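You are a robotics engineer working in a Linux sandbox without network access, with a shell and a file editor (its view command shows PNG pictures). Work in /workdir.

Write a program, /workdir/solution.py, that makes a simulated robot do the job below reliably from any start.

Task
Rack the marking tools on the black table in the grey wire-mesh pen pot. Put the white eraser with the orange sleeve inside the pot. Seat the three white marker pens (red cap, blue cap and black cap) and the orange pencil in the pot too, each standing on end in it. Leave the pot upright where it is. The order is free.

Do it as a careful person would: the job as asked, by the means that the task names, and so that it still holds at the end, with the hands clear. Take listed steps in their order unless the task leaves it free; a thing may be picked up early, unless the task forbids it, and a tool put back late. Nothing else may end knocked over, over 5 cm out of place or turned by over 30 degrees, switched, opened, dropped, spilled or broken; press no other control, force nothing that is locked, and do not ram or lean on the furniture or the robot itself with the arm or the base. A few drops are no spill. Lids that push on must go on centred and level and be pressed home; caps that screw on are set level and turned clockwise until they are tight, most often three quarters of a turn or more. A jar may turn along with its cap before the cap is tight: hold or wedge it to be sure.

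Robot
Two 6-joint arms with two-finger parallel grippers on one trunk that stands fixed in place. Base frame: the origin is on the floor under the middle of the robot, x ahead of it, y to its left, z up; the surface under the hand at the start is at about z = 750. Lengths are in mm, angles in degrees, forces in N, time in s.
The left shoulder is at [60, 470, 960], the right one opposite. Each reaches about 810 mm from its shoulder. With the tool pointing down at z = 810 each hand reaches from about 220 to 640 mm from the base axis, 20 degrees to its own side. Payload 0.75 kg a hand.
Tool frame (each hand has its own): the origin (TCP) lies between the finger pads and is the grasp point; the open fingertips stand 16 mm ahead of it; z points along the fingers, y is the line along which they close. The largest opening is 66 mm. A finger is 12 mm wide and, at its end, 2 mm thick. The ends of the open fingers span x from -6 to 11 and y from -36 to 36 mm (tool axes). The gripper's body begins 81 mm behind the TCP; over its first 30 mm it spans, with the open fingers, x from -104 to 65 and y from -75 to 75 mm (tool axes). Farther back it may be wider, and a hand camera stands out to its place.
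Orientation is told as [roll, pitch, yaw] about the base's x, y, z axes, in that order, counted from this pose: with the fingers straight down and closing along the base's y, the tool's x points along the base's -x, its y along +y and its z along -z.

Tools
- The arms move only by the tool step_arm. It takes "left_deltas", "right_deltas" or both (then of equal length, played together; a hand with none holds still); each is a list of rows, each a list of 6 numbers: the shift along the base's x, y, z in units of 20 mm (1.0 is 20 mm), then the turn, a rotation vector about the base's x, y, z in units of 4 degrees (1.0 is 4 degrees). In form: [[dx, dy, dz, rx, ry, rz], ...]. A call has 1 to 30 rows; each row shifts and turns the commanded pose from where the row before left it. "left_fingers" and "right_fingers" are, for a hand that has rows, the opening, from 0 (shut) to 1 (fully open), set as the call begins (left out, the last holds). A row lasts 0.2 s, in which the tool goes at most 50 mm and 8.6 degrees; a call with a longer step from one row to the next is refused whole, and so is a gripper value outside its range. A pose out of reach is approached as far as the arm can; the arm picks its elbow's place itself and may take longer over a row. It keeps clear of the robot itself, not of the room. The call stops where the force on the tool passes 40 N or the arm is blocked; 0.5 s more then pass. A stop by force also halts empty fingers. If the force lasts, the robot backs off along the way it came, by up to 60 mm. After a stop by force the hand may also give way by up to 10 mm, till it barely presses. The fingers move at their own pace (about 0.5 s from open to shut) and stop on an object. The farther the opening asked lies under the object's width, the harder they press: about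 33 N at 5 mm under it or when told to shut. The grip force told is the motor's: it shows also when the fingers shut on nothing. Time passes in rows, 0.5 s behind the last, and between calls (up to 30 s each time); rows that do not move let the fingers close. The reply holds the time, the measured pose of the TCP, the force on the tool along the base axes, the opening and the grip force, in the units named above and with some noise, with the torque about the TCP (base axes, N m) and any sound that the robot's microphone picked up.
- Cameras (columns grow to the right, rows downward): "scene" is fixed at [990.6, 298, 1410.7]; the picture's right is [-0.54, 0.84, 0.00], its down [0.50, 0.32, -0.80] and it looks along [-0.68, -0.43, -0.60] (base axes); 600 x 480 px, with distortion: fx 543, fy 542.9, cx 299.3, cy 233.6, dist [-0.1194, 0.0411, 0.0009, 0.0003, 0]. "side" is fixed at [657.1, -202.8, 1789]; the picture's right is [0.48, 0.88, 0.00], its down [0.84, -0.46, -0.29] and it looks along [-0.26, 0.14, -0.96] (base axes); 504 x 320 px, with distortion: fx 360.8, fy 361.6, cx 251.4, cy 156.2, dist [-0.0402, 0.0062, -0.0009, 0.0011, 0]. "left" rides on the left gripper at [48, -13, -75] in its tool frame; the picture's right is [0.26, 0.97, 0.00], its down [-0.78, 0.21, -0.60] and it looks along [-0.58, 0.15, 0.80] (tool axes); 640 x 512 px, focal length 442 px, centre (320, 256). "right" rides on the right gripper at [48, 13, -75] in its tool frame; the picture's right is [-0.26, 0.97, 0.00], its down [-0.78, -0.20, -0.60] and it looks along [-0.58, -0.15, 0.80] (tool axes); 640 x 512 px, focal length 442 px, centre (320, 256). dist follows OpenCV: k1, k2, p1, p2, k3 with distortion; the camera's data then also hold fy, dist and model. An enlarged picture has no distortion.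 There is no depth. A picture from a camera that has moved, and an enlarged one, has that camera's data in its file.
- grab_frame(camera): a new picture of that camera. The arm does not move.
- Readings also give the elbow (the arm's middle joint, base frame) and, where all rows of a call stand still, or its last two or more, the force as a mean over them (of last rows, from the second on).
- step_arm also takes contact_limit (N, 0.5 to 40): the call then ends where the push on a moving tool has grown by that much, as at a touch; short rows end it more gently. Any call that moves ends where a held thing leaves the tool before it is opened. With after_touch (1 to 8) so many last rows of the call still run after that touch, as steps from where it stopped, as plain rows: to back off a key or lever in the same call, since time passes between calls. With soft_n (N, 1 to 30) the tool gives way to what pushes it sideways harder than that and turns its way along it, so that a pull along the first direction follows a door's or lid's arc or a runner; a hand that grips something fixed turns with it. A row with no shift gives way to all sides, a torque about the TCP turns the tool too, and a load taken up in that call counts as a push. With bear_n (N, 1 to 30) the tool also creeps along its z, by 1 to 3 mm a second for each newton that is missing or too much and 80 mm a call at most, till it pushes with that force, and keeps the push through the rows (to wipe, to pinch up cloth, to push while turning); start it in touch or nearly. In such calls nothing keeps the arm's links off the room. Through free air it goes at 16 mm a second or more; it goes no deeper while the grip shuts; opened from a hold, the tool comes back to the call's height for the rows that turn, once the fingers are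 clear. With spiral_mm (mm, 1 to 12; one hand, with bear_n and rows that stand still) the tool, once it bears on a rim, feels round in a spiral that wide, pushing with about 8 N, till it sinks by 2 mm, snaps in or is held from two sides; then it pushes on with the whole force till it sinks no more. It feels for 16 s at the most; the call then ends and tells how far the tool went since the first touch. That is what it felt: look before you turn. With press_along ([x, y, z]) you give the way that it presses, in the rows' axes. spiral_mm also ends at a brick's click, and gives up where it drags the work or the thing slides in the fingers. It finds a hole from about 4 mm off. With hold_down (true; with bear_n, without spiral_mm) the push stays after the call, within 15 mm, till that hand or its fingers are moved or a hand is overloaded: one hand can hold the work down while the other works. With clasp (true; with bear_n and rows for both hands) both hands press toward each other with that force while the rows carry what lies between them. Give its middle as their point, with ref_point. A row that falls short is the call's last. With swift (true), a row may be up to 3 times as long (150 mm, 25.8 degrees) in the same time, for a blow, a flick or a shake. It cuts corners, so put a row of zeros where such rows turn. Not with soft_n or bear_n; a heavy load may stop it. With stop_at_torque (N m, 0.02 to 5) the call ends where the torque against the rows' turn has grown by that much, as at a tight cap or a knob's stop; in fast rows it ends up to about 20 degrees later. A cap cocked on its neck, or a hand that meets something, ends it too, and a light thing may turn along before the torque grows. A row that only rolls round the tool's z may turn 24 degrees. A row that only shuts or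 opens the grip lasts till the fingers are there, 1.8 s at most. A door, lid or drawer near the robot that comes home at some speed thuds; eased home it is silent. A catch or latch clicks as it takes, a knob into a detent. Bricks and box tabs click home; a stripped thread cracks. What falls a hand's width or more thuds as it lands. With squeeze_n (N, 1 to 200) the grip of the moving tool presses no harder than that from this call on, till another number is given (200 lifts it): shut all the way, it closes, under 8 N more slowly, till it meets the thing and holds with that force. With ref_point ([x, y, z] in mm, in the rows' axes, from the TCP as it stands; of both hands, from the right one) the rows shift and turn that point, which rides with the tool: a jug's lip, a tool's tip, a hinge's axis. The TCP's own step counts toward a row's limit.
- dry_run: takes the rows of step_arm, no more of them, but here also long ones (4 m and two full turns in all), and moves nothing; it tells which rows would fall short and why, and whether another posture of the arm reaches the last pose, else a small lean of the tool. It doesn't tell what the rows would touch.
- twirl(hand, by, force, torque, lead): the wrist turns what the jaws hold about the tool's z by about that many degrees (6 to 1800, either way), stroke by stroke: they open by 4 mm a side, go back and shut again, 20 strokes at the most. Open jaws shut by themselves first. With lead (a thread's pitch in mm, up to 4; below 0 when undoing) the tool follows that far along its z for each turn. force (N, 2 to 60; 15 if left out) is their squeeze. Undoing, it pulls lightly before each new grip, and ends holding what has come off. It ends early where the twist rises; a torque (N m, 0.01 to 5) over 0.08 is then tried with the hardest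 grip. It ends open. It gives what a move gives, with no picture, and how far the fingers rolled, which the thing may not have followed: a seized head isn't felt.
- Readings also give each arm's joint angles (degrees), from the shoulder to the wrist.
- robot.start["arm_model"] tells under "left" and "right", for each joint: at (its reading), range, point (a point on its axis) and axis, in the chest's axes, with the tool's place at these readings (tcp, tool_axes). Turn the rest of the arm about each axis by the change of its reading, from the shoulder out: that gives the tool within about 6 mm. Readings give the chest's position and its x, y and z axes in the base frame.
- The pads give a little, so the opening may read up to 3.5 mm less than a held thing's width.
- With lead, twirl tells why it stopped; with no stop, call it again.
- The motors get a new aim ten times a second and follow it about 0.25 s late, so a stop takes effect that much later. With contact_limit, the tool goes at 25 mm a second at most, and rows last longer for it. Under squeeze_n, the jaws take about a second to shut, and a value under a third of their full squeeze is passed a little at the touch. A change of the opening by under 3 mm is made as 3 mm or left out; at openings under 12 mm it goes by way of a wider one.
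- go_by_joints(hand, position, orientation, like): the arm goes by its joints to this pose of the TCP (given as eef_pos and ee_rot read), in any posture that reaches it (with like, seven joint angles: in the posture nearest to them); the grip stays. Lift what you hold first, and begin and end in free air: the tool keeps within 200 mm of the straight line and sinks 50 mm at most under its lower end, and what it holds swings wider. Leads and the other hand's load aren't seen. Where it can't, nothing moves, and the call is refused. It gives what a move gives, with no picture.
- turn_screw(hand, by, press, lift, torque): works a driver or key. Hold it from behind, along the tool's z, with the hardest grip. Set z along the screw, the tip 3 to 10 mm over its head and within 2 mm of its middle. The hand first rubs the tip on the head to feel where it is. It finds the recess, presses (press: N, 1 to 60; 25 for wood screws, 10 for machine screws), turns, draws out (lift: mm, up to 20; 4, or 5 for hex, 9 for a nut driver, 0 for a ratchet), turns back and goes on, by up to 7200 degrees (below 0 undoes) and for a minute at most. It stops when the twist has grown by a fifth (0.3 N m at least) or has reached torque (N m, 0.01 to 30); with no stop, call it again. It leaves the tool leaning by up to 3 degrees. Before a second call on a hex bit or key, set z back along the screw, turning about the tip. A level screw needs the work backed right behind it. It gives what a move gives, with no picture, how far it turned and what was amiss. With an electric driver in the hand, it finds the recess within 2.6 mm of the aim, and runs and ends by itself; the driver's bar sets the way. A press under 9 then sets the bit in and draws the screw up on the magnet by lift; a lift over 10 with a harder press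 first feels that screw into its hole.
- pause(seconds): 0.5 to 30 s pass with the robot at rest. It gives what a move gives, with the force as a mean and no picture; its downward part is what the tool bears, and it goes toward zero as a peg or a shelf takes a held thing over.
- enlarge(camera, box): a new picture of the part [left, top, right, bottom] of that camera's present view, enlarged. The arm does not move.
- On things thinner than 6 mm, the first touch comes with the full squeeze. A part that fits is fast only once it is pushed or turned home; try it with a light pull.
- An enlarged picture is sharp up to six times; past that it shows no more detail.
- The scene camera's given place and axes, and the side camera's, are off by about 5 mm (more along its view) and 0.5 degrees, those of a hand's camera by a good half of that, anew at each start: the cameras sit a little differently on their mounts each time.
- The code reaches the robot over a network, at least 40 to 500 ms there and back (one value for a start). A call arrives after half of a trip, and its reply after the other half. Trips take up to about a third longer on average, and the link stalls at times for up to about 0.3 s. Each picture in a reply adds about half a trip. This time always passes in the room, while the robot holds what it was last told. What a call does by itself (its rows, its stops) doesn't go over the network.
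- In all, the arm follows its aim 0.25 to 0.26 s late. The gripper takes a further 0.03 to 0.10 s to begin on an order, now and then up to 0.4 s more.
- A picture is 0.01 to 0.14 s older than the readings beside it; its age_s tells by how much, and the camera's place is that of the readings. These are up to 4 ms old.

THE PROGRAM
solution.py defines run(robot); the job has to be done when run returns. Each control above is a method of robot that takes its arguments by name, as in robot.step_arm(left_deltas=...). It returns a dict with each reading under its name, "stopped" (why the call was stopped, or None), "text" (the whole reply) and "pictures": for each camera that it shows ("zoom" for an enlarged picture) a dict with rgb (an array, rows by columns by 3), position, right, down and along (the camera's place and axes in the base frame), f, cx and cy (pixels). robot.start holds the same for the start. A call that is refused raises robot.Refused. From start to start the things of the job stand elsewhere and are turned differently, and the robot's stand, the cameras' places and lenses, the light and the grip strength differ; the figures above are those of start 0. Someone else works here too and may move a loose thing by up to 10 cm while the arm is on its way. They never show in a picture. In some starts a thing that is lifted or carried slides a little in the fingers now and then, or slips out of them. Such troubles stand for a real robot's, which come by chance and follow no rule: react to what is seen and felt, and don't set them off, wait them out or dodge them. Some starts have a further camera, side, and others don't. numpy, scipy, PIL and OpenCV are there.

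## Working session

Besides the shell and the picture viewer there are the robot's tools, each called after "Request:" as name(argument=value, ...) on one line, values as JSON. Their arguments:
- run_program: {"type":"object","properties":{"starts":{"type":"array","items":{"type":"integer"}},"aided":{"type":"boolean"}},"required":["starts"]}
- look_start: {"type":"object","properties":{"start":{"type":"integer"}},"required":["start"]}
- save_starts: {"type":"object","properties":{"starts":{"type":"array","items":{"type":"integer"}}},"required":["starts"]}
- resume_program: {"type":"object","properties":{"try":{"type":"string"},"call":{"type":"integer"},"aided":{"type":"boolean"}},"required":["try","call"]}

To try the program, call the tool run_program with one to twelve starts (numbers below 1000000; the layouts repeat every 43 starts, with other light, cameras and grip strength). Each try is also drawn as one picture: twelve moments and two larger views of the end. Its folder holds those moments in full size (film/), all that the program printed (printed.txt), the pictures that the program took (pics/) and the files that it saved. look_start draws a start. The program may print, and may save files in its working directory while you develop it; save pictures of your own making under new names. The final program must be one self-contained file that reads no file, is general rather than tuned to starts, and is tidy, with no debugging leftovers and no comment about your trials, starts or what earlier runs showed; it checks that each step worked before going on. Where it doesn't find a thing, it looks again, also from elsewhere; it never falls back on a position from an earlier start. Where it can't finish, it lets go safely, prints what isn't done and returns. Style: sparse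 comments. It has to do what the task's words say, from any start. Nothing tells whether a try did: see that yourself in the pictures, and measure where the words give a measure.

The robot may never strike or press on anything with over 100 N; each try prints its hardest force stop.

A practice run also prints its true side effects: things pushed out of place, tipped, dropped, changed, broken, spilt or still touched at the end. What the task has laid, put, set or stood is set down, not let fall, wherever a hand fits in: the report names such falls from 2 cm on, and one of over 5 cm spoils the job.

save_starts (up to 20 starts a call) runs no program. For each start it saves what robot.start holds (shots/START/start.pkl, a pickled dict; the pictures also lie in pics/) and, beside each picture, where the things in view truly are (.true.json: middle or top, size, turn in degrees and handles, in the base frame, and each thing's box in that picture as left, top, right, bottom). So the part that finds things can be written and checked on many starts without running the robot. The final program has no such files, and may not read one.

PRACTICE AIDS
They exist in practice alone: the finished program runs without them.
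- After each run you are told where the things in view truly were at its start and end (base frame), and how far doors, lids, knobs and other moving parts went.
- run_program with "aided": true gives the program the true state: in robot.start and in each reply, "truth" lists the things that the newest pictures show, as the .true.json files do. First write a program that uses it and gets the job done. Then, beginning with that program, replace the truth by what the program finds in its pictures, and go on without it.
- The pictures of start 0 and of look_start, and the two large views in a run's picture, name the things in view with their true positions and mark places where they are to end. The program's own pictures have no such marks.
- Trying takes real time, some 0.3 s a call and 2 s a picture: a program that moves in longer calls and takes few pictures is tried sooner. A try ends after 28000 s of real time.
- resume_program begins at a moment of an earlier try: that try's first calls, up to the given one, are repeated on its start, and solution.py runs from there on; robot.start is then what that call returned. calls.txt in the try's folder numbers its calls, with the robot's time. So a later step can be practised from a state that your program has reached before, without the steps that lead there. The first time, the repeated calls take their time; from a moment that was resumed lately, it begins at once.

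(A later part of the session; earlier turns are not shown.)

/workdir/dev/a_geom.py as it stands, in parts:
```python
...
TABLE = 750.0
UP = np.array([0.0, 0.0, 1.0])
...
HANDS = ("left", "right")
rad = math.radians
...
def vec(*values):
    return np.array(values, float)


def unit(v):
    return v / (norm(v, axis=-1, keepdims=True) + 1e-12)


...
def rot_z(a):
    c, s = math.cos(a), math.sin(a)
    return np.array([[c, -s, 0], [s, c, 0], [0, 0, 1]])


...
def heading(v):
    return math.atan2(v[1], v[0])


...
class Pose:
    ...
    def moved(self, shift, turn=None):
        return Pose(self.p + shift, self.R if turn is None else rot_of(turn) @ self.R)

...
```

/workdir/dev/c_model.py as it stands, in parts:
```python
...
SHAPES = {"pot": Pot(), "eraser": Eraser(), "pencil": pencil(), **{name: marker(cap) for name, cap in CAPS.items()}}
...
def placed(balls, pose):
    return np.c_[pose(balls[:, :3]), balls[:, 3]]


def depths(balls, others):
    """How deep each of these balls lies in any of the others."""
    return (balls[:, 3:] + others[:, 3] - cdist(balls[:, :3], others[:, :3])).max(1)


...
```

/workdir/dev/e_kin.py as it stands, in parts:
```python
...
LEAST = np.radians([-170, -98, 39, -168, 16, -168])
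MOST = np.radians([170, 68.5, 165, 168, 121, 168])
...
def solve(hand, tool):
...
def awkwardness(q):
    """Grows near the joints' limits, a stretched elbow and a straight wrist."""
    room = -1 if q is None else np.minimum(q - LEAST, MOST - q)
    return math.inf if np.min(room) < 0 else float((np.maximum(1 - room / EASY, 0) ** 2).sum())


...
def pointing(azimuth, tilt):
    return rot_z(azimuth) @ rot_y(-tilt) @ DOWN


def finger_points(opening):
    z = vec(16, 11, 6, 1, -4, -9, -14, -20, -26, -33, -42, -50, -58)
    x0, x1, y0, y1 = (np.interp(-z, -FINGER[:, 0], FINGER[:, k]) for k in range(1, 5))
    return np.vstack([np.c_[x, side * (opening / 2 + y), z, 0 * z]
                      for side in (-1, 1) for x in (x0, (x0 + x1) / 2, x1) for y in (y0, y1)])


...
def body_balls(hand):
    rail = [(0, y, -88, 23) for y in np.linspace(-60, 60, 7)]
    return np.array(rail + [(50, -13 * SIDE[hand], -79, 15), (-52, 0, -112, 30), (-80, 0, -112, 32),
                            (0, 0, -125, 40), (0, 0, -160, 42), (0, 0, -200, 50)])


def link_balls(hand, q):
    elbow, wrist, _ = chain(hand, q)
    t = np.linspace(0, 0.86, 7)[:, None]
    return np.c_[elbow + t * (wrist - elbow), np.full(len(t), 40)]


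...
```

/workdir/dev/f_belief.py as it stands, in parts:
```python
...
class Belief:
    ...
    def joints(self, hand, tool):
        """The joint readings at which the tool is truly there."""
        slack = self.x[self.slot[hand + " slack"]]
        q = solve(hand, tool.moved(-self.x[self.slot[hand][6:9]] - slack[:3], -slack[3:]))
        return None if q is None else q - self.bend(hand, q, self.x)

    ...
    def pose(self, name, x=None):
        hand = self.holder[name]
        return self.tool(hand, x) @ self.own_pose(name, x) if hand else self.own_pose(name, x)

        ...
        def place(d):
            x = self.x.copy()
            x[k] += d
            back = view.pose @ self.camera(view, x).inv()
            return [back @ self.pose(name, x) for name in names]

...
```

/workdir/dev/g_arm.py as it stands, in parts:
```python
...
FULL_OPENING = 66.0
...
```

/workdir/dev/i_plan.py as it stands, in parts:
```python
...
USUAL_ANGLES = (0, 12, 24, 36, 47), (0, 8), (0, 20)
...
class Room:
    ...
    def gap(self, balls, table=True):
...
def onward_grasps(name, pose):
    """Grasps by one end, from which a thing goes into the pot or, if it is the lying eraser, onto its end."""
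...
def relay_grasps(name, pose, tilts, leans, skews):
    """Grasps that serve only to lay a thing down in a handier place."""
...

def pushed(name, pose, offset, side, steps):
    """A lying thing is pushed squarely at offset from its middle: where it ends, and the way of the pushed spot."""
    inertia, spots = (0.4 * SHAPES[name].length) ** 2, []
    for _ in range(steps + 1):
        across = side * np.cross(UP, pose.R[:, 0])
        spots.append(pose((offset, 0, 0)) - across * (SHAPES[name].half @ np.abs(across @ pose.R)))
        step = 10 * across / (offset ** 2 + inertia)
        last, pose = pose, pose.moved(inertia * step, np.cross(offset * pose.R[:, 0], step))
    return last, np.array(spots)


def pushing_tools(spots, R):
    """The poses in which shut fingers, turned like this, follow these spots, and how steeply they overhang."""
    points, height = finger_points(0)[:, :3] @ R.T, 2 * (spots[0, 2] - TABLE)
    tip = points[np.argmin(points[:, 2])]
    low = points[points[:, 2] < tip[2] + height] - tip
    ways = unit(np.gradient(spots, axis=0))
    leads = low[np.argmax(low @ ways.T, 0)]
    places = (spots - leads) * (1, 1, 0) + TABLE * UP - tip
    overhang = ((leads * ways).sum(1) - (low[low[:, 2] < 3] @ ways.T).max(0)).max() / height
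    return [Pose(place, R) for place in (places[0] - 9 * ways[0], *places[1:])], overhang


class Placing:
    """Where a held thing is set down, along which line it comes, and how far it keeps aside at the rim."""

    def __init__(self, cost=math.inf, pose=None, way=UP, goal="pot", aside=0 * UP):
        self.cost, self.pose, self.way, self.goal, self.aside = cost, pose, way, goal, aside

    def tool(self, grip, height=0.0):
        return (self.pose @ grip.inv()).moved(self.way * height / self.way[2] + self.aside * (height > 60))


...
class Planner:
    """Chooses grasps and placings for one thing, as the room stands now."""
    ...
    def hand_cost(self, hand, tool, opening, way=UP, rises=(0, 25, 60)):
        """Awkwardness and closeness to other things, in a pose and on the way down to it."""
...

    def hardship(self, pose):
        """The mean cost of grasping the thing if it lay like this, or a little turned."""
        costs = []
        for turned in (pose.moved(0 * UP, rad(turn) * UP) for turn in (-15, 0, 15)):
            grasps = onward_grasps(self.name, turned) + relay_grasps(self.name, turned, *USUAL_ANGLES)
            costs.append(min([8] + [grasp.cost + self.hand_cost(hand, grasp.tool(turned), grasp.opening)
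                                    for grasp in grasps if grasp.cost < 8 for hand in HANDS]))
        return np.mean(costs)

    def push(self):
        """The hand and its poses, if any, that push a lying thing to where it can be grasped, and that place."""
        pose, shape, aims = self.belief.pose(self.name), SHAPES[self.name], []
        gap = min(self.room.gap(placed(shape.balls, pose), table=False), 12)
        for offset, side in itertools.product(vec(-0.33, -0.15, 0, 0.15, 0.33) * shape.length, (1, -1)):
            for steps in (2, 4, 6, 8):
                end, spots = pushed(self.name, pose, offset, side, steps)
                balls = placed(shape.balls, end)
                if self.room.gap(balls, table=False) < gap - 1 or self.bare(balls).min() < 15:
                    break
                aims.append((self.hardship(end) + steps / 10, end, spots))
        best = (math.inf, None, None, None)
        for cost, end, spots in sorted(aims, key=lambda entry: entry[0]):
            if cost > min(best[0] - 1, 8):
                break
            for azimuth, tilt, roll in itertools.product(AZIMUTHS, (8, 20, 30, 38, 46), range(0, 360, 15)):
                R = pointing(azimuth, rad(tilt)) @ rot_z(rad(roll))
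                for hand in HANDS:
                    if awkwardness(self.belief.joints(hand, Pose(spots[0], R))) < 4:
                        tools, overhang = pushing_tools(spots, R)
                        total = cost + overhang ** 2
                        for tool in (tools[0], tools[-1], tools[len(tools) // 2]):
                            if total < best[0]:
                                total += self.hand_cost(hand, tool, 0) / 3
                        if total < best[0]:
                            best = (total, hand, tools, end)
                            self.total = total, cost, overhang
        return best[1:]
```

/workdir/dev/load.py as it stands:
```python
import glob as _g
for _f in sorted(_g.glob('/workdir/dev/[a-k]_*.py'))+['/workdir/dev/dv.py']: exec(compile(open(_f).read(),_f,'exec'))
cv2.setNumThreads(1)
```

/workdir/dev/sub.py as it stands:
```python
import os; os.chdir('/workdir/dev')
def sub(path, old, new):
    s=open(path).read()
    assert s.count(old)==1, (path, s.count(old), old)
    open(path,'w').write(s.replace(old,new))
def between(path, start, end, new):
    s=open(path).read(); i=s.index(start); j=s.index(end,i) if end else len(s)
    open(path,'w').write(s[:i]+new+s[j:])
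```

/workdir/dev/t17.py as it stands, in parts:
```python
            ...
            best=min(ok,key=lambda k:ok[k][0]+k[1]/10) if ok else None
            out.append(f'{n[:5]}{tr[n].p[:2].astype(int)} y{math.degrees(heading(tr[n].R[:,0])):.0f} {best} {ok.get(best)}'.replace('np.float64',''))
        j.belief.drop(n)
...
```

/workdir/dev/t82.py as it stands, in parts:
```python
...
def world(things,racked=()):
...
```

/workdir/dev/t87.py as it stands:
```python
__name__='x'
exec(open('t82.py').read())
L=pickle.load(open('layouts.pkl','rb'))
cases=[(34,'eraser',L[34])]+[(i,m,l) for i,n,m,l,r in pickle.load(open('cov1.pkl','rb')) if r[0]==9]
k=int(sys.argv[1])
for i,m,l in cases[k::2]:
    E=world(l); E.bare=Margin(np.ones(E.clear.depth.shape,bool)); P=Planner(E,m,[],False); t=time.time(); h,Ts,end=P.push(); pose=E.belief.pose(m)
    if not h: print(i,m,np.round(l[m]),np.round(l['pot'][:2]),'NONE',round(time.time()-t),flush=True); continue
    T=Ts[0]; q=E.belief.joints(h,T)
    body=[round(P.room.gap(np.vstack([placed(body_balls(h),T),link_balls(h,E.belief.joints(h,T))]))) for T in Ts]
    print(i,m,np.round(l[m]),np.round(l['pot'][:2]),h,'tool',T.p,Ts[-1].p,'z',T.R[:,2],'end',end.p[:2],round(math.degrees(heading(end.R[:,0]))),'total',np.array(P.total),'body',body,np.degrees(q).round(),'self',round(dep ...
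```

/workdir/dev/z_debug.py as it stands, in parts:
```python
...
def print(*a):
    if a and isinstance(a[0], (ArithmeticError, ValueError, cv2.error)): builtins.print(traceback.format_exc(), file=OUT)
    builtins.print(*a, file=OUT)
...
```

```bash
cd /workdir/dev && cat > t89.py <<'EOF'
__name__='x'
exec(open('t82.py').read())
L=pickle.load(open('layouts.pkl','rb'))
l=L[34]; E=world(l); P=Planner(E,'eraser',[],False); B=E.belief; pose=B.pose('eraser')
for off,side,steps in itertools.product((-.4,-.33,-.15,0),(1,-1),(2,3,4,6)):
    end,spots=pushed('eraser',pose,off*62,side,steps)
    rows=[]
    for a,t,r in itertools.product(range(-120,91,10),(20,30,38,46,52),range(0,360,15)):
        R=pointing(rad(a),rad(t))@rot_z(rad(r)); Ts,over=pushing_tools(spots,R)
        for h in HANDS:
            qs=[solve(h,T.moved(z*UP)) for T,z in ((Ts[0],0),(Ts[-1],0),(Ts[0],60))]
            if any(q is None for q in qs): continue
            lim=min(np.degrees(np.minimum(q-LEAST,MOST-q)).min() for q in qs)
            if lim<0: continue
            g=min(P.room.gap(np.vstack([placed(body_balls(h),T),link_balls(h,q)])) for T,q in zip((Ts[0],Ts[-1]),qs))
            rows.append((round(g,1),h,a,t,r,round(lim,1),round(over,1)))
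    print(off,side,steps,end.p[:2],round(math.degrees(heading(end.R[:,0]))),'hard',round(P.hardship(end),1),sorted(rows)[::-1][:3],flush=True)
EOF
python3 t89.py 2>&1 | sed 's/np.float64//g'
```

```text
-0.4 1 2 [570.1  75.4] 76 hard 4.7 [(6.2, 'left', -10, 38, 15, (1.1), (1.2)), (5.8, 'left', -10, 46, 45, (0.1), (2.2)), (3.3, 'left', -30, 38, 60, (1.7), (1.4))]
-0.4 1 3 [565.2  76.7] 64 hard 2.6 [(5.8, 'left', -10, 46, 45, (0.1), (2.3)), (1.6, 'left', -20, 46, 60, (0.5), (2.7)), (0.3, 'left', -10, 46, 30, (1.4), (2.2))]
-0.4 1 4 [560.7  78.8] 53 hard 2.1 [(2.0, 'left', -10, 46, 45, (0.1), (2.3)), (-2.0, 'left', -10, 38, 90, (1.9), (1.3)), (-2.6, 'left', -10, 46, 30, (1.4), (2.2))]
-0.4 1 6 [553.4  85.6] 30 hard 4.5 [(-7.3, 'left', -10, 46, 45, (0.1), (2.3)), (-8.9, 'left', -40, 30, 60, (2.9), (1.2)), (-10.9, 'left', -30, 38, 75, (4.7), (1.7))]
-0.4 -1 2 [589.6  78.5] 122 hard 8.0 [(6.0, 'left', 0, 38, 45, (3.5), (0.4)), (4.4, 'left', -10, 30, 30, (3.3), (0.4)), (2.5, 'left', 0, 38, 60, (3.6), (0.3))]
-0.4 -1 3 [593.9  81.2] 134 hard 8.0 [(9.4, 'left', 0, 46, 60, (1.7), (0.3)), (6.0, 'left', 0, 38, 45, (2.3), (0.4)), (4.6, 'left', 0, 52, 60, (2.3), (0.3))]
-0.4 -1 4 [597.5  84.6] 145 hard 8.0 [(6.6, 'left', 0, 46, 60, (1.2), (0.3)), (6.0, 'left', 0, 38, 45, (1.7), (0.4)), (4.6, 'left', 0, 52, 60, (1.9), (0.3))]
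-0.4 -1 6 [602.3  93.3] 168 hard 8.0 [(2.9, 'left', -10, 38, 45, (1.6), (0.4)), (2.8, 'left', 0, 52, 60, (0.7), (0.3)), (-1.8, 'left', 0, 46, 75, (1.2), (0.2))]
-0.33 1 2 [568.2  75.3] 76 hard 4.6 [(6.3, 'left', -10, 38, 30, (1.1), (1.3)), (4.6, 'left', -10, 38, 45, (0.1), (1.3)), (3.5, 'left', -30, 30, 345, (2.4), (0.7))]
-0.33 1 3 [562.4  76.7] 65 hard 2.4 [(4.0, 'left', -10, 38, 30, (1.1), (1.3)), (1.9, 'left', -10, 46, 45, (1.2), (2.2)), (1.9, 'left', -10, 38, 45, (0.1), (1.3))]
-0.33 1 4 [557.   79.2] 54 hard 1.9 [(1.2, 'left', -10, 38, 30, (1.1), (1.3)), (1.1, 'left', 0, 46, 90, (0.5), (2.3)), (-1.0, 'left', -10, 38, 45, (0.1), (1.3))]
-0.33 1 6 [548.2  87.2] 31 hard 4.3 [(-7.0, 'left', -20, 30, 75, (0.3), (1.2)), (-7.3, 'left', -10, 38, 45, (0.1), (1.3)), (-8.9, 'left', -20, 38, 75, (6.8), (1.7))]
-0.33 -1 2 [591.5  79. ] 122 hard 8.0 [(13.5, 'left', 10, 46, 60, (0.1), (0.4)), (4.9, 'left', 10, 46, 75, (0.1), (0.2)), (4.6, 'left', 10, 52, 60, (0.1), (0.4))]
-0.33 -1 3 [596.5  82.1] 133 hard 8.0 [(5.4, 'left', 0, 46, 60, (2.7), (0.3)), (3.5, 'left', 0, 52, 60, (3.1), (0.3)), (2.7, 'left', 0, 38, 45, (3.4), (0.4))]
-0.33 -1 4 [600.9  86.2] 144 hard 6.5 [(2.9, 'left', 0, 46, 60, (2.2), (0.3)), (2.7, 'left', 0, 38, 45, (2.7), (0.4)), (1.5, 'left', 0, 52, 60, (2.7), (0.3))]
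-0.33 -1 6 [606.8  96.4] 167 hard 6.3 [(3.9, 'left', 0, 46, 60, (0.7), (0.3)), (-0.6, 'left', 0, 52, 60, (1.4), (0.3)), (-0.9, 'left', -10, 38, 45, (2.4), (0.4))]
-0.15 1 2 [562.6  74.4] 84 hard 4.9 [(5.2, 'left', 0, 38, 30, (0.3), (1.3)), (2.2, 'left', -10, 46, 75, (0.4), (2.5)), (-1.3, 'left', -10, 46, 60, (1.2), (2.7))]
-0.15 1 3 [553.9  75.4] 76 hard 2.5 [(-2.5, 'left', 0, 38, 30, (0.3), (1.3)), (-2.7, 'left', -20, 30, 15, (0.9), (1.1)), (-3.9, 'left', -10, 46, 75, (0.4), (2.7))]
-0.15 1 4 [545.3  77.4] 69 hard 1.4 [(-4.8, 'left', -20, 30, 15, (0.9), (1.1)), (-6.2, 'left', -10, 38, 30, (3.8), (1.3)), (-7.8, 'left', 0, 46, 90, (3.0), (2.3))]
-0.15 1 6 [529.5  84.9] 53 hard 0.8 [(-5.4, 'left', 0, 38, 105, (0.2), (1.8)), (-5.7, 'left', -20, 30, 60, (3.2), (1.2)), (-6.6, 'left', 0, 38, 285, (0.5), (1.7))]
-0.15 -1 2 [597.1  79.9] 114 hard 8.0 [(4.1, 'left', 10, 46, 60, (3.0), (0.4)), (2.8, 'left', 10, 38, 60, (1.8), (0.3)), (1.3, 'left', 10, 52, 60, (2.7), (0.4))]
-0.15 -1 3 [605.1  83.5] 122 hard 8.0 [(1.3, 'left', 10, 52, 60, (1.7), (0.4)), (1.2, 'left', 10, 46, 60, (1.7), (0.4)), (0.9, 'left', 10, 38, 60, (0.2), (0.3))]
-0.15 -1 4 [612.5  88.1] 129 hard 8.0 [(-1.4, 'left', 10, 46, 60, (0.7), (0.4)), (-1.5, 'left', 10, 52, 60, (0.8), (0.4)), (-5.3, 'left', 0, 46, 60, (4.1), (0.3))]
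-0.15 -1 6 [625.3 100.1] 145 hard 8.0 [(-4.3, 'left', 0, 46, 60, (3.1), (0.3)), (-4.3, 'left', 0, 38, 45, (0.2), (0.4)), (-5.8, 'left', 0, 38, 60, (0.3), (0.3))]
0 1 2 [560.2  72.9] 99 hard 6.6 [(-2.7, 'left', -10, 30, 15, (1.4), (1.1)), (-4.3, 'left', 0, 38, 30, (2.5), (1.2)), (-4.4, 'left', -80, 52, 300, (0.4), (0.4))]
0 1 3 [550.4  71.3] 99 hard 6.1 [(-6.5, 'left', 0, 38, 45, (1.3), (1.3)), (-6.6, 'left', -10, 30, 15, (1.4), (1.1)), (-7.0, 'left', 0, 38, 30, (2.5), (1.2))]
0 1 4 [540.5  69.7] 99 hard 4.5 [(-3.7, 'left', 0, 38, 45, (1.3), (1.3)), (-6.4, 'left', 0, 46, 45, (1.9), (2.3)), (-8.6, 'left', 0, 30, 270, (0.3), (1.2))]
0 1 6 [520.7  66.6] 99 hard 3.7 [(-5.9, 'left', -10, 30, 75, (4.9), (1.2)), (-6.5, 'left', 0, 38, 45, (1.3), (1.3)), (-6.5, 'left', -10, 38, 45, (4.8), (1.3))]
0 -1 2 [599.8  79.1] 99 hard 8.0 [(-1.3, 'left', 10, 30, 45, (0.2), (0.4)), (-5.2, 'left', 10, 52, 60, (4.9), (0.3)), (-6.1, 'left', 10, 46, 60, (5.3), (0.3))]
0 -1 3 [609.6  80.7] 99 hard 8.0 [(-5.5, 'left', -10, 30, 90, (6.1), (0.0)), (-6.6, 'left', -20, 30, 75, (7.9), (0.0)), (-6.8, 'left', -30, 20, 45, (0.2), (0.1))]
0 -1 4 [619.5  82.3] 99 hard 8.0 [(-4.4, 'left', -20, 30, 60, (5.0), (0.0)), (-4.7, 'left', -10, 30, 75, (3.7), (0.0)), (-6.5, 'left', -10, 30, 90, (4.1), (0.0))]
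0 -1 6 [639.3  85.4] 99 hard 4.5 [(-5.2, 'left', -10, 38, 75, (4.4), (0.0)), (-5.7, 'left', -10, 30, 60, (0.4), (0.1)), (-6.6, 'left', -20, 30, 75, (0.6), (0.0))]
```

```bash
cd /workdir/dev && python3 - <<'EOF'
from sub import *
sub('i_plan.py','''    """The poses in which shut fingers, turned like this, follow these spots, and how steeply they overhang."""
    points, height = finger_points(0)[:, :3] @ R.T, 2 * (spots[0, 2] - TABLE)''','''    """The poses in which the lower of the open fingers follows these spots, and how steeply it overhangs them."""
    points, height = finger_points(FULL_OPENING)[:, :3] @ R.T, 2 * (spots[0, 2] - TABLE)''')
sub('i_plan.py','''                for hand in HANDS:
                    if awkwardness(self.belief.joints(hand, Pose(spots[0], R))) < 4:
                        tools, overhang = pushing_tools(spots, R)
                        total = cost + overhang ** 2
                        for tool in (tools[0], tools[-1], tools[len(tools) // 2]):
                            if total < best[0]:
                                total += self.hand_cost(hand, tool, 0) / 3
                        if total < best[0]:
                            best = (total, hand, tools, end)
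                            self.total = total, cost, overhang
''','''                if FULL_OPENING * abs(R[2, 1]) < 2 * (pose.p[2] - TABLE) + 7:
                    continue
                tools, overhang = pushing_tools(spots, R)
                for hand in HANDS:
                    total = cost + overhang ** 2
                    for tool in (tools[0], tools[-1], tools[len(tools) // 2]):
                        if total < best[0]:
                            total += self.hand_cost(hand, tool, FULL_OPENING) / 3
                    if total < best[0]:
                        best = (total, hand, tools, end)
                        self.total = total, cost, overhang
''')
EOF
sed -i 's/finger_points(0)/finger_points(66)/' t87.py
(python3 t87.py 1 > /tmp/o1.txt 2>&1 &); python3 t87.py 0; sleep 30; cat /tmp/o1.txt; python3 - <<'EOF'
import pickle
s=pickle.load(open('/workdir/shots/34/start.pkl','rb'))
for j in s['arm_model']['left']['joints'] if 'joints' in s['arm_model']['left'] else s['arm_model']['left']: print(j)
EOF
```

```text
34 eraser [580.  76.  99.] [495. 148.] left tool [608.7  31.2 781.3] [582.3  12.6 781.3] z [ 0.4 -0.4 -0.8] end [568.2  75.3] 76 total [6.7 4.8 0.6] body [16, 7, 6] [-37.  65.  44.  -9.  34. -32.] self -6.3 23
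40 eraser [580. -75. 141.] [500. -37.] right tool [577.7 -82.2 783. ] [605.3 -39.4 783. ] z [ 0.2  0.7 -0.7] end [598.8 -62.5] 95 total [3.4 2.2 0.2] body [30, 24, 23, 19, 21] [  27.   57.   64.   57.   39. -132.] self -7.9 18
20 red marker [712. 240. 177.] [661. 179.] NONE 16
33 eraser [620.  56. 154.] [545. 151.] NONE 24
35 eraser [ 611.   56. -162.] [530.  88.] NONE 11
34 eraser [580.  76.  99.] [551. 171.] left tool [616.2  11.8 778.7] [567.4   7.6 778.7] z [ 0.6 -0.4 -0.7] end [557.   79.2] 54 total [7.3 2.2 1.9] body [11, 15, 17, 18, 18] [-42.  67.  44.  20.  25. -57.] self -5.9 26
33 eraser [620.  56. 154.] [565. 141.] NONE 21
3 eraser [532. 120. -24.] [534. 188.] NONE 24
34 eraser [580.  76.  99.] [504. 119.] NONE 12
3 eraser [562. 178. -25.] [569. 245.] NONE 25
34 eraser [580.  76.  99.] [524. 165.] left tool [610.2  27.  775. ] [564.5  10.1 775. ] z [ 0.5 -0.3 -0.8] end [557.   79.2] 54 total [6.9 2.3 1.6] body [7, 15, 13, 11, 7] [-41.  67.  41.  11.  35. 132.] self -5.5 25
13 eraser [583. 157.  41.] [514. 188.] NONE 12
13 eraser [583. 157.  41.] [506. 194.] NONE 18
12 eraser [546.  49.   2.] [449.  52.] left tool [561.3  69.3 784. ] [574.    2.4 784. ] z [ 0.2 -0.7 -0.7] end [564.4   1.1] 48 total [3.  1.8 0.4] body [26, 18, 17, 18, 18, 16, 16] [-29.  55.  68. -58.  37. -32.] self -8.0 28
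0 eraser [606. -67.  84.] [ 500. -124.] NONE 21
40 eraser [611. -64. 130.] [500. -37.] right tool [608.6 -76.2 780.4] [629.3 -55.1 780.4] z [ 0.4  0.6 -0.7] end [620.3 -57.6] 107 total [6.7 6.2 0.3] body [36, 28, 26] [29. 58. 61. 51. 28. 66.] self -7.9 23
at
range
point
axis
slides
tcp
tool_axes
```

```bash
cd /workdir/dev && python3 - <<'EOF'
import pickle
s=pickle.load(open('/workdir/shots/34/start.pkl','rb'))
print(s['arm_model']['left']['range'])
EOF
cat > t89.py <<'EOF'
__name__='x'
exec(open('t82.py').read())
L=pickle.load(open('layouts.pkl','rb'))
l=L[34]; E=world(l); P=Planner(E,'eraser',[],False); B=E.belief; pose=B.pose('eraser')
side=int(sys.argv[1])
for off,steps in itertools.product((-.42,-.33,0,.33),(3,4)):
    end,spots=pushed('eraser',pose,off*62,side,steps)
    rows=[]
    for a,t,r in itertools.product(range(-120,91,10),(10,20,25,30,35,40,45,50,55),range(0,360,15)):
        R=pointing(rad(a),rad(t))@rot_z(rad(r)); Ts,over=pushing_tools(spots,R)
        for h in HANDS:
            qs=[solve(h,T.moved(z*UP)) for T,z in ((Ts[0],0),(Ts[-1],0),(Ts[0],60))]
            if any(q is None for q in qs): continue
            lim=[np.degrees(np.minimum(q-LEAST,MOST-q)).min() for q in qs]
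            gs=[round(P.room.gap(np.vstack([placed(body_balls(h),T),link_balls(h,q)]))) if li>0 else -99 for T,q,li in zip((Ts[0],Ts[-1]),qs,lim)]
            rows.append((min(gs),gs,h,a,t,r,round(min(lim),1),round(over,1),round(R[2,1],2)))
    print(off,side,steps,end.p[:2],round(math.degrees(heading(end.R[:,0]))),'hard',round(P.hardship(end),1),flush=True)
    print('   both',sorted(rows)[::-1][:3]); print('   start',sorted(rows,key=lambda r:-r[1][0])[:2]); print('   end',sorted(rows,key=lambda r:-r[1][1])[:2])
EOF
(python3 t89.py -1 > /tmp/o1.txt 2>&1 &);python3 t89.py 1 2>&1 | sed 's/np.float64//g'; sleep 3; sed 's/np.float64//g' /tmp/o1.txt
```

```text
[[-175.0, 175.0], [-104.0, 70.0], [0.0, 0.0], [2.0, 178.0], [-175.0, 175.0], [-105.0, 126.0], [-175.0, 175.0]]
-0.42 1 3 [565.9  76.6] 64 hard 2.6
   both [(12, [12, 12], 'left', -20, 45, 165, (0.1), (1.9), (0.18)), (11, [13, 11], 'left', -20, 50, 345, (2.2), (1.7), (-0.2)), (10, [18, 10], 'left', -20, 45, 345, (1.6), (1.4), (-0.18))]
   start [(-4, [21, -4], 'left', -40, 40, 30, (0.9), (1.2), (0.32)), (7, [20, 7], 'left', -30, 40, 150, (1.7), (1.5), (0.32))]
   end [(-99, [-99, 23], 'left', -10, 50, 75, (-17.3), (2.9), (0.74)), (-99, [-99, 21], 'left', -20, 40, 75, (-4.9), (1.6), (0.62))]
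-0.42 1 4 [561.6  78.7] 53 hard 2.1
   both [(10, [10, 12], 'left', -20, 50, 75, (1.6), (2.9), (0.74)), (10, [10, 11], 'left', -20, 45, 75, (5.1), (2.2), (0.68)), (8, [12, 8], 'left', -20, 45, 165, (0.1), (2.1), (0.18))]
   start [(-10, [21, -10], 'left', -40, 40, 30, (0.9), (1.3), (0.32)), (0, [20, 0], 'left', -30, 40, 150, (1.7), (1.6), (0.32))]
   end [(-99, [-99, 25], 'left', -10, 50, 90, (-2.3), (3.0), (0.77)), (-99, [-99, 19], 'left', -30, 55, 330, (-21.8), (4.9), (-0.41))]
-0.33 1 3 [562.4  76.7] 65 hard 2.4
   both [(9, [12, 9], 'left', -20, 45, 165, (1.6), (1.9), (0.18)), (8, [8, 17], 'left', -20, 40, 75, (4.4), (1.6), (0.62)), (8, [8, 12], 'left', -60, 45, 240, (0.5), (1.5), (-0.61))]
   start [(-8, [24, -8], 'left', -50, 40, 15, (0.0), (1.1), (0.17)), (0, [21, 0], 'left', -30, 45, 315, (0.6), (1.8), (-0.5))]
   end [(-99, [-99, 20], 'left', -30, 50, 135, (-19.8), (3.6), (0.54)), (-99, [-99, 18], 'left', -20, 35, 75, (-7.2), (1.2), (0.55))]
-0.33 1 4 [557.   79.2] 54 hard 1.9
   both [(7, [8, 7], 'left', -20, 40, 75, (4.4), (1.7), (0.62)), (7, [7, 8], 'left', -20, 50, 75, (2.9), (2.9), (0.74)), (6, [8, 6], 'left', -60, 45, 240, (0.5), (2.0), (-0.61))]
   start [(-14, [24, -14], 'left', -50, 40, 15, (0.0), (1.2), (0.17)), (-8, [21, -8], 'left', -30, 45, 315, (0.6), (2.0), (-0.5))]
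   end [(-99, [-99, 21], 'left', -10, 50, 90, (-0.3), (3.0), (0.77)), (-99, [-99, 19], 'left', -10, 55, 75, (-0.2), (3.5), (0.79))]
0 1 3 [550.4  71.3] 99 hard 6.1
   both [(5, [15, 5], 'left', -20, 40, 75, (1.2), (1.4), (0.62)), (1, [11, 1], 'left', -10, 50, 75, (0.5), (2.7), (0.74)), (1, [8, 1], 'left', -60, 30, 330, (-0.2), (0.4), (-0.25))]
   start [(-12, [24, -12], 'left', -60, 45, 270, (0.4), (1.2), (-0.71)), (-10, [18, -10], 'left', -60, 35, 300, (0.6), (0.4), (-0.5))]
   end [(-99, [-99, 13], 'left', -20, 55, 330, (-7.9), (4.2), (-0.41)), (-99, [-99, 13], 'left', 0, 55, 75, (-18.9), (3.3), (0.79))]
0 1 4 [540.5  69.7] 99 hard 4.5
   both [(-2, [11, -2], 'left', -10, 50, 75, (0.5), (2.7), (0.74)), (-3, [15, -3], 'left', -20, 40, 75, (1.2), (1.4), (0.62)), (-3, [11, -3], 'left', -20, 30, 30, (-0.9), (1.1), (0.25))]
   start [(-21, [24, -21], 'left', -60, 45, 270, (0.4), (1.2), (-0.71)), (-19, [18, -19], 'left', -60, 35, 300, (0.6), (0.4), (-0.5))]
   end [(-99, [-99, 10], 'left', -20, 55, 330, (-7.9), (4.2), (-0.41)), (-99, [-99, 8], 'left', 0, 55, 75, (-18.9), (3.3), (0.79))]
0.33 1 3 [563.5  69.9] 133 hard 8.0
   both [(-2, [0, -2], 'left', 0, 30, 45, (0.3), (1.2), (0.35)), (-4, [9, -4], 'left', -10, 30, 45, (2.4), (1.2), (0.35)), (-4, [2, -4], 'left', 10, 40, 60, (0.8), (1.7), (0.56))]
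   start [(-8, [26, -8], 'left', -70, 45, 270, (0.3), (1.2), (-0.71)), (-14, [25, -14], 'left', -70, 50, 255, (2.2), (1.4), (-0.74))]
   end [(-99, [-99, 2], 'left', -80, 55, 255, (-13.4), (1.6), (-0.79)), (-99, [-99, 1], 'left', 10, 25, 45, (-21.9), (1.1), (0.3))]
0.33 1 4 [559.1  65.8] 144 hard 8.0
   both [(0, [10, 0], 'left', 0, 35, 60, (0.7), (1.3), (0.5)), (-3, [2, -3], 'left', 10, 40, 60, (0.8), (1.7), (0.56)), (-4, [0, -4], 'left', 0, 30, 45, (0.3), (1.2), (0.35))]
   start [(-23, [26, -23], 'left', -70, 45, 270, (0.3), (1.2), (-0.71)), (-24, [25, -24], 'left', -70, 50, 255, (2.2), (1.4), (-0.74))]
   end [(-99, [-99, 2], 'left', 0, 25, 45, (-15.0), (1.1), (0.3)), (-99, [-99, 1], 'left', 20, 45, 285, (-16.1), (2.2), (-0.68))]
-0.42 -1 3 [593.2  80.9] 134 hard 8.0
   both [(9, [16, 9], 'left', -10, 45, 120, (2.4), (0.4), (0.61)), (9, [9, 18], 'left', 0, 55, 105, (0.5), (0.1), (0.79)), (9, [9, 18], 'left', -30, 30, 15, (5.6), (5.1), (0.13))]
   start [(-99, [37, -99], 'right', 60, 50, 30, (-10.6), (0.7), (0.38)), (-99, [37, -99], 'right', 70, 50, 30, (-20.9), (0.7), (0.38))]
   end [(7, [7, 26], 'left', -20, 35, 15, (3.9), (4.6), (0.15)), (-1, [-1, 20], 'left', -30, 30, 0, (3.6), (0.4), (0.0))]
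-0.42 -1 4 [596.6  84.2] 145 hard 8.0
   both [(9, [9, 18], 'left', 0, 55, 105, (0.1), (0.1), (0.79)), (9, [9, 14], 'left', -30, 30, 15, (4.8), (5.5), (0.13)), (8, [8, 12], 'left', -10, 45, 105, (2.3), (0.1), (0.68))]
   start [(-99, [29, -99], 'right', 70, 55, 30, (-24.4), (0.7), (0.41)), (-99, [27, -99], 'right', 30, 55, 315, (-16.0), (0.4), (-0.58))]
   end [(7, [7, 23], 'left', -20, 35, 15, (3.2), (5.1), (0.15)), (6, [6, 22], 'left', -10, 40, 15, (0.6), (4.6), (0.17))]
-0.33 -1 3 [596.5  82.1] 133 hard 8.0
   both [(13, [13, 18], 'left', 0, 55, 120, (0.5), (0.3), (0.71)), (10, [10, 14], 'left', 0, 50, 300, (0.3), (0.3), (-0.66)), (8, [18, 8], 'left', 0, 55, 315, (0.3), (0.6), (-0.58))]
   start [(-99, [34, -99], 'right', 60, 50, 30, (-14.9), (0.7), (0.38)), (-99, [29, -99], 'right', 70, 55, 30, (-9.4), (0.7), (0.41))]
   end [(4, [4, 26], 'left', -20, 30, 15, (1.9), (4.6), (0.13)), (1, [1, 22], 'left', -20, 35, 15, (5.2), (4.5), (0.15))]
-0.33 -1 4 [600.9  86.2] 144 hard 6.5
   both [(13, [13, 14], 'left', 0, 55, 120, (0.0), (0.4), (0.71)), (4, [4, 23], 'left', -20, 30, 15, (0.1), (5.1), (0.13)), (4, [4, 9], 'left', 0, 55, 300, (1.0), (0.4), (-0.71))]
   start [(-99, [27, -99], 'right', 30, 55, 315, (-26.4), (0.4), (-0.58)), (-99, [21, -99], 'left', 0, 50, 135, (-3.1), (0.4), (0.54))]
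   end [(4, [4, 23], 'left', -20, 30, 15, (0.1), (5.1), (0.13)), (1, [1, 19], 'left', -20, 35, 15, (4.5), (5.1), (0.15))]
0 -1 3 [609.6  80.7] 99 hard 8.0
   both [(2, [2, 3], 'left', 0, 40, 285, (2.5), (0.1), (-0.62)), (-1, [-1, 3], 'left', -10, 30, 60, (4.7), (0.1), (0.43)), (-1, [-1, -1], 'left', 0, 45, 120, (3.1), (0.3), (0.61))]
   start [(-99, [19, -99], 'right', 30, 55, 330, (-15.5), (0.3), (-0.41)), (-99, [17, -99], 'left', 10, 55, 315, (-2.8), (0.4), (-0.58))]
   end [(-23, [-23, 14], 'left', -70, 35, 285, (1.2), (0.4), (-0.55)), (-17, [-17, 13], 'left', -50, 25, 330, (3.3), (0.5), (-0.21))]
0 -1 4 [619.5  82.3] 99 hard 8.0
   both [(1, [1, 2], 'left', 0, 40, 75, (5.5), (0.0), (0.62)), (-1, [-1, 0], 'left', 0, 45, 120, (1.1), (0.3), (0.61)), (-2, [-2, 9], 'left', 0, 35, 75, (0.1), (0.0), (0.55))]
   start [(-99, [17, -99], 'left', 10, 55, 315, (-5.1), (0.4), (-0.58)), (-99, [16, -99], 'left', 10, 50, 315, (-11.4), (0.3), (-0.54))]
   end [(-25, [-25, 17], 'left', -70, 45, 270, (0.2), (0.3), (-0.71)), (-12, [-12, 16], 'left', -10, 35, 15, (3.3), (2.9), (0.15))]
0.33 -1 3 [597.6  75.3] 65 hard 8.0
   both [(-4, [-2, -4], 'left', 0, 30, 75, (5.5), (0.0), (0.48)), (-5, [4, -5], 'left', 10, 35, 270, (4.3), (0.0), (-0.57)), (-5, [-5, -1], 'left', 10, 35, 90, (2.1), (0.0), (0.57))]
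   start [(-99, [15, -99], 'left', 20, 50, 315, (-17.9), (0.3), (-0.54)), (-99, [10, -99], 'left', 20, 40, 300, (-16.6), (0.2), (-0.56))]
   end [(-23, [-23, 13], 'left', -80, 40, 255, (1.5), (0.7), (-0.62)), (-23, [-23, 13], 'left', -80, 45, 255, (3.8), (1.0), (-0.68))]
0.33 -1 4 [603.   72.8] 54 hard 8.0
   both [(-2, [-2, 0], 'left', 0, 35, 75, (6.2), (0.0), (0.55)), (-3, [-3, 2], 'left', 10, 40, 90, (2.6), (0.0), (0.64)), (-3, [-3, -3], 'left', 0, 40, 75, (8.7), (0.1), (0.62))]
   start [(-99, [7, -99], 'left', 20, 45, 300, (-25.3), (0.3), (-0.61)), (-99, [6, -99], 'left', 0, 10, 255, (-24.0), (5.6), (-0.17))]
   end [(-20, [-20, 23], 'left', -80, 50, 240, (0.7), (0.8), (-0.66)), (-23, [-23, 22], 'left', -80, 45, 255, (1.6), (1.0), (-0.68))]
```

```bash
cd /workdir/dev && cp old/v27/i_plan.py i_plan.py && python3 - <<'EOF'
from sub import *
sub('i_plan.py','''class Placing:
''','''def pushed(name, pose, offset, side, steps):
    """A lying thing is pushed squarely at offset from its middle: where it ends, and the way of the pushed spot."""
    inertia, spots = (0.4 * SHAPES[name].length) ** 2, []
    for _ in range(steps + 1):
        across = side * np.cross(UP, pose.R[:, 0])
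        spots.append(pose((offset, 0, 0)) - across * (SHAPES[name].half @ np.abs(across @ pose.R)))
        step = 10 * across / (offset ** 2 + inertia)
        last, pose = pose, pose.moved(inertia * step, np.cross(offset * pose.R[:, 0], step))
    return last, np.array(spots)


def pushing_tools(spots, R):
    """The poses in which the lower of the open fingers follows these spots, and how far it overhangs them."""
    finger = np.split(finger_points(FULL_OPENING), 2)[int(R[2, 1] < 0)][:, :3] @ R.T
    tip, height = finger[np.argmin(finger[:, 2])], 2 * (spots[0, 2] - TABLE)
    low, ways = finger[finger[:, 2] < tip[2] + height] - tip, unit(np.gradient(spots, axis=0))
    leads = low[np.argmax(low @ ways.T, 0)]
    places = (spots - leads) * (1, 1, 0) + TABLE * UP - tip
    overhang = ((leads * ways).sum(1) - (low[low[:, 2] < 3] @ ways.T).max(0)).max() / height
    return [Pose(place, R) for place in (places[0] - 9 * ways[0], *places[1:])], overhang


class Placing:
''')
open('i_plan.py','a').write('''
    def hardship(self, pose):
        """The mean cost of grasping the thing if it lay like this, or a little turned."""
        costs = []
        for turned in (pose.moved(0 * UP, rad(turn) * UP) for turn in (-15, 0, 15)):
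            grasps = onward_grasps(self.name, turned) + relay_grasps(self.name, turned, *USUAL_ANGLES)
            costs.append(min([8] + [grasp.cost + self.hand_cost(hand, grasp.tool(turned), grasp.opening)
                                    for grasp in grasps if grasp.cost < 8 for hand in HANDS]))
        return np.mean(costs)

    def push_aims(self):
        """Free places to which a lying thing may be pushed, each with its cost and the way of the pushed spot."""
        pose, shape = self.belief.pose(self.name), SHAPES[self.name]
        gap = min(self.room.gap(placed(shape.balls, pose), table=False), 12)
        for offset, side in itertools.product(vec(-0.4, -0.2, 0, 0.2, 0.4) * shape.length, (1, -1)):
            for steps in (2, 3, 5, 7):
                end, spots = pushed(self.name, pose, offset, side, steps)
                balls = placed(shape.balls, end)
                if self.room.gap(balls, table=False) < gap - 1 or self.bare(balls).min() < 15:
                    break
                yield self.hardship(end) + steps / 10, end, spots

    def push(self):
        """The hand and its poses, if any, that push a lying thing to where it can be grasped, and that place."""
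        best, fingers, balls = (math.inf, None, None, None), finger_points(FULL_OPENING), SHAPES[self.name].balls
        before = placed(balls, self.belief.pose(self.name))
        for cost, end, spots in sorted(self.push_aims(), key=lambda aim: aim[0]):
            if cost > min(best[0] - 2, 8):
                break
            for azimuth, tilt, roll in itertools.product(range(-120, 121, 10), range(15, 56, 5), range(0, 360, 15)):
                tools, overhang = pushing_tools(spots, pointing(rad(azimuth), rad(tilt)) @ rot_z(rad(roll)))
                for hand in HANDS:
                    total = cost + overhang ** 2 / 2
                    for tool in (tools[0], tools[-1], tools[len(tools) // 2]):
                        total += self.hand_cost(hand, tool, FULL_OPENING) / 2 if total < best[0] else 0
                    if (total < best[0] and depths(placed(fingers, tools[0]), before).max() < -4
                            and depths(placed(fingers, tools[-1]), placed(balls, end)).max() < 2):
                        best = (total, hand, tools, end)
                        self.total = total, cost, overhang
        return best[1:]
''')
EOF
(python3 t87.py 1 > /tmp/o1.txt 2>&1 &); timeout 570 python3 t87.py 0; cat /tmp/o1.txt
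```

```text
34 eraser [580.  76.  99.] [495. 148.] left tool [601.3  26.9 781.8] [563.4   4.3 781.8] z [ 0.3 -0.6 -0.8] end [565.2  76.7] 64 total [4.9 2.9 0.7] body [13, 6, 13, 9] [-35.  65.  44. -27.  37.  -3.] self -7.9 22
40 eraser [580. -75. 141.] [500. -37.] right tool [640.7 -92.  764.8] [ 602.5 -134.6  764.8] z [ 0.4  0.4 -0.8] end [558.2 -86.5] 83 total [2.6 0.6 1.2] body [19, 25, 27, 21, 16, 12] [ 30.  67.  41.  18.  40. 149.] self -4.6 16
20 red marker [712. 240. 177.] [661. 179.] NONE 38
33 eraser [620.  56. 154.] [545. 151.] NONE 34
35 eraser [ 611.   56. -162.] [530.  88.] NONE 13
34 eraser [580.  76.  99.] [551. 171.] left tool [606.7  22.5 773. ] [536.7  27.3 773. ] z [ 0.6 -0.2 -0.8] end [551.  90.] 18 total [3.6 1.1 1.2] body [8, 24, 26, 28, 28, 28, 27, 24] [-43.  68.  39.  25.  37. -53.] self -5.5 26
33 eraser [620.  56. 154.] [565. 141.] NONE 32
3 eraser [532. 120. -24.] [534. 188.] NONE 62
34 eraser [580.  76.  99.] [504. 119.] NONE 15
3 eraser [562. 178. -25.] [569. 245.] NONE 62
34 eraser [580.  76.  99.] [524. 165.] left tool [606.7  22.5 773. ] [551.2  12.8 773. ] z [ 0.6 -0.2 -0.8] end [556.7  81.8] 41 total [4.8 2.  1.2] body [11, 21, 20, 18, 16, 13] [-43.  68.  39.  25.  37. -53.] self -5.5 29
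13 eraser [583. 157.  41.] [514. 188.] NONE 11
13 eraser [583. 157.  41.] [506. 194.] left tool [602.  185.6 785.2] [640.5 140.6 785.2] z [ 0.1 -0.8 -0.6] end [590.4 134.2] -17 total [8.4 6.8 0.2] body [7, 16, 20, 20, 20, 20] [-13.  57.  69. -70.  53.  -9.] self -8.8 22
12 eraser [546.  49.   2.] [449.  52.] left tool [603.9  40.2 767.4] [581.3 112.2 767.4] z [ 0.3 -0.6 -0.8] end [526.8  74.8] 83 total [2.6 1.  1.2] body [10, 17, 20, 23, 31, 31, 31, 30] [-34.  65.  47. -30.  35.  46.] self -5.7 21
0 eraser [606. -67.  84.] [ 500. -124.] NONE 33
40 eraser [611. -64. 130.] [500. -37.] right tool [663.6 -96.5 773.2] [ 641.8 -131.9  773.2] z [ 0.7  0.1 -0.7] end [597.5 -71.2] 95 total [4.  1.7 1.3] body [19, 11, 19, 14] [ 37.  68.  43. -36.  33.  36.] self -6.0 20
```

```bash
cd /workdir/dev && python3 - <<'EOF'
from sub import *
between('i_plan.py','def pushing_tools(spots, R):','class Placing:','''def pushing_tools(spots, R):
    """The poses in which the lower of the open fingers follows these spots, and how far it overhangs them."""
    finger = np.split(finger_points(FULL_OPENING), 2)[int(R[2, 1] < 0)][:, :3] @ R.T
    tip, height = finger[np.argmin(finger[:, 2])], 2 * (spots[0, 2] - TABLE)
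    low, way = finger[finger[:, 2] < tip[2] + height] - tip, unit(spots[-1] - spots[0])
    lead = low[low @ way > (low @ way).max() - 2].mean(0)
    spots = np.vstack([spots[0] - 10 * unit(spots[1] - spots[0]), spots[1:]])
    overhang = (lead @ way - (low[low[:, 2] < 3] @ way).max()) / height
    return [Pose(place, R) for place in (spots - lead) * (1, 1, 0) + TABLE * UP - tip], overhang


''')
EOF
grep -n "class Placing" i_plan.py; cat sub.py; (python3 t87.py 1 > /tmp/o1.txt 2>&1 &); timeout 570 python3 t87.py 0; cat /tmp/o1.txt
```

```text
191:class Placing:
import os; os.chdir('/workdir/dev')
def sub(path, old, new):
    s=open(path).read()
    assert s.count(old)==1, (path, s.count(old), old)
    open(path,'w').write(s.replace(old,new))
def between(path, start, end, new):
    s=open(path).read(); i=s.index(start); j=s.index(end,i) if end else len(s)
    open(path,'w').write(s[:i]+new+s[j:])
34 eraser [580.  76.  99.] [495. 148.] left tool [588.8  37.6 772.2] [559.4  29.8 772.2] z [ 0.3 -0.4 -0.9] end [564.1  74.8] 81 total [6.9 4.8 0.3] body [13, 9, 7] [-37.  65.  41.  -9.  44.   2.] self -9.3 32
40 eraser [580. -75. 141.] [500. -37.] right tool [648.3 -91.6 772.7] [ 603.7 -130.2  772.7] z [ 0.4  0.4 -0.8] end [558.2 -86.5] 83 total [2.4 0.6 1.1] body [17, 22, 25, 27, 27, 27] [ 31.  67.  40.   8.  38. -28.] self -5.9 17
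20 red marker [712. 240. 177.] [661. 179.] NONE 37
33 eraser [620.  56. 154.] [545. 151.] NONE 32
35 eraser [ 611.   56. -162.] [530.  88.] NONE 13
34 eraser [580.  76.  99.] [551. 171.] left tool [602.3  11.6 773. ] [528.8  27.  773. ] z [ 0.6 -0.3 -0.8] end [551.  90.] 18 total [3.3 1.1 1. ] body [14, 18, 19, 20, 20, 19, 18, 15] [-42.  67.  41.  15.  33. -37.] self -6.2 23
33 eraser [620.  56. 154.] [565. 141.] NONE 31
3 eraser [532. 120. -24.] [534. 188.] NONE 57
34 eraser [580.  76.  99.] [504. 119.] NONE 16
3 eraser [562. 178. -25.] [569. 245.] NONE 60
34 eraser [580.  76.  99.] [524. 165.] left tool [610.9  21.  773.2] [551.4  18.3 773.2] z [ 0.7 -0.2 -0.7] end [541.6  82.4] 53 total [4.8 1.5 1.3] body [11, 10, 9, 9, 8, 7] [-44.  67.  44.  34.  31. -62.] self -6.6 26
13 eraser [583. 157.  41.] [514. 188.] NONE 11
13 eraser [583. 157.  41.] [506. 194.] left tool [612.4 187.5 782.7] [638.3 117.1 782.7] z [ 0.2 -0.6 -0.8] end [586.6 125. ] -40 total [10.1  7.3  0.2] body [15, 22, 21, 20, 18, 15, 11, 7] [-18.  54.  68. -48.  43. -36.] self -8.4 31
12 eraser [546.  49.   2.] [449.  52.] left tool [604.9  46.9 767.7] [575.8 116.  767.7] z [ 0.4 -0.4 -0.8] end [526.8  74.8] 83 total [2.3 1.  0.8] body [13, 17, 19, 20, 20, 19, 18, 16] [-35.  65.  45. -14.  37.  23.] self -6.7 22
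0 eraser [606. -67.  84.] [ 500. -124.] NONE 31
40 eraser [611. -64. 130.] [500. -37.] right tool [ 664.9 -102.6  764.2] [ 613.8 -131.9  764.2] z [ 0.6  0.2 -0.8] end [587.5 -71.1] 72 total [4.2 1.1 1.1] body [17, 17, 17, 17, 12, 6] [  34.   68.   42.  -17.   32. -155.] self -5.0 21
```

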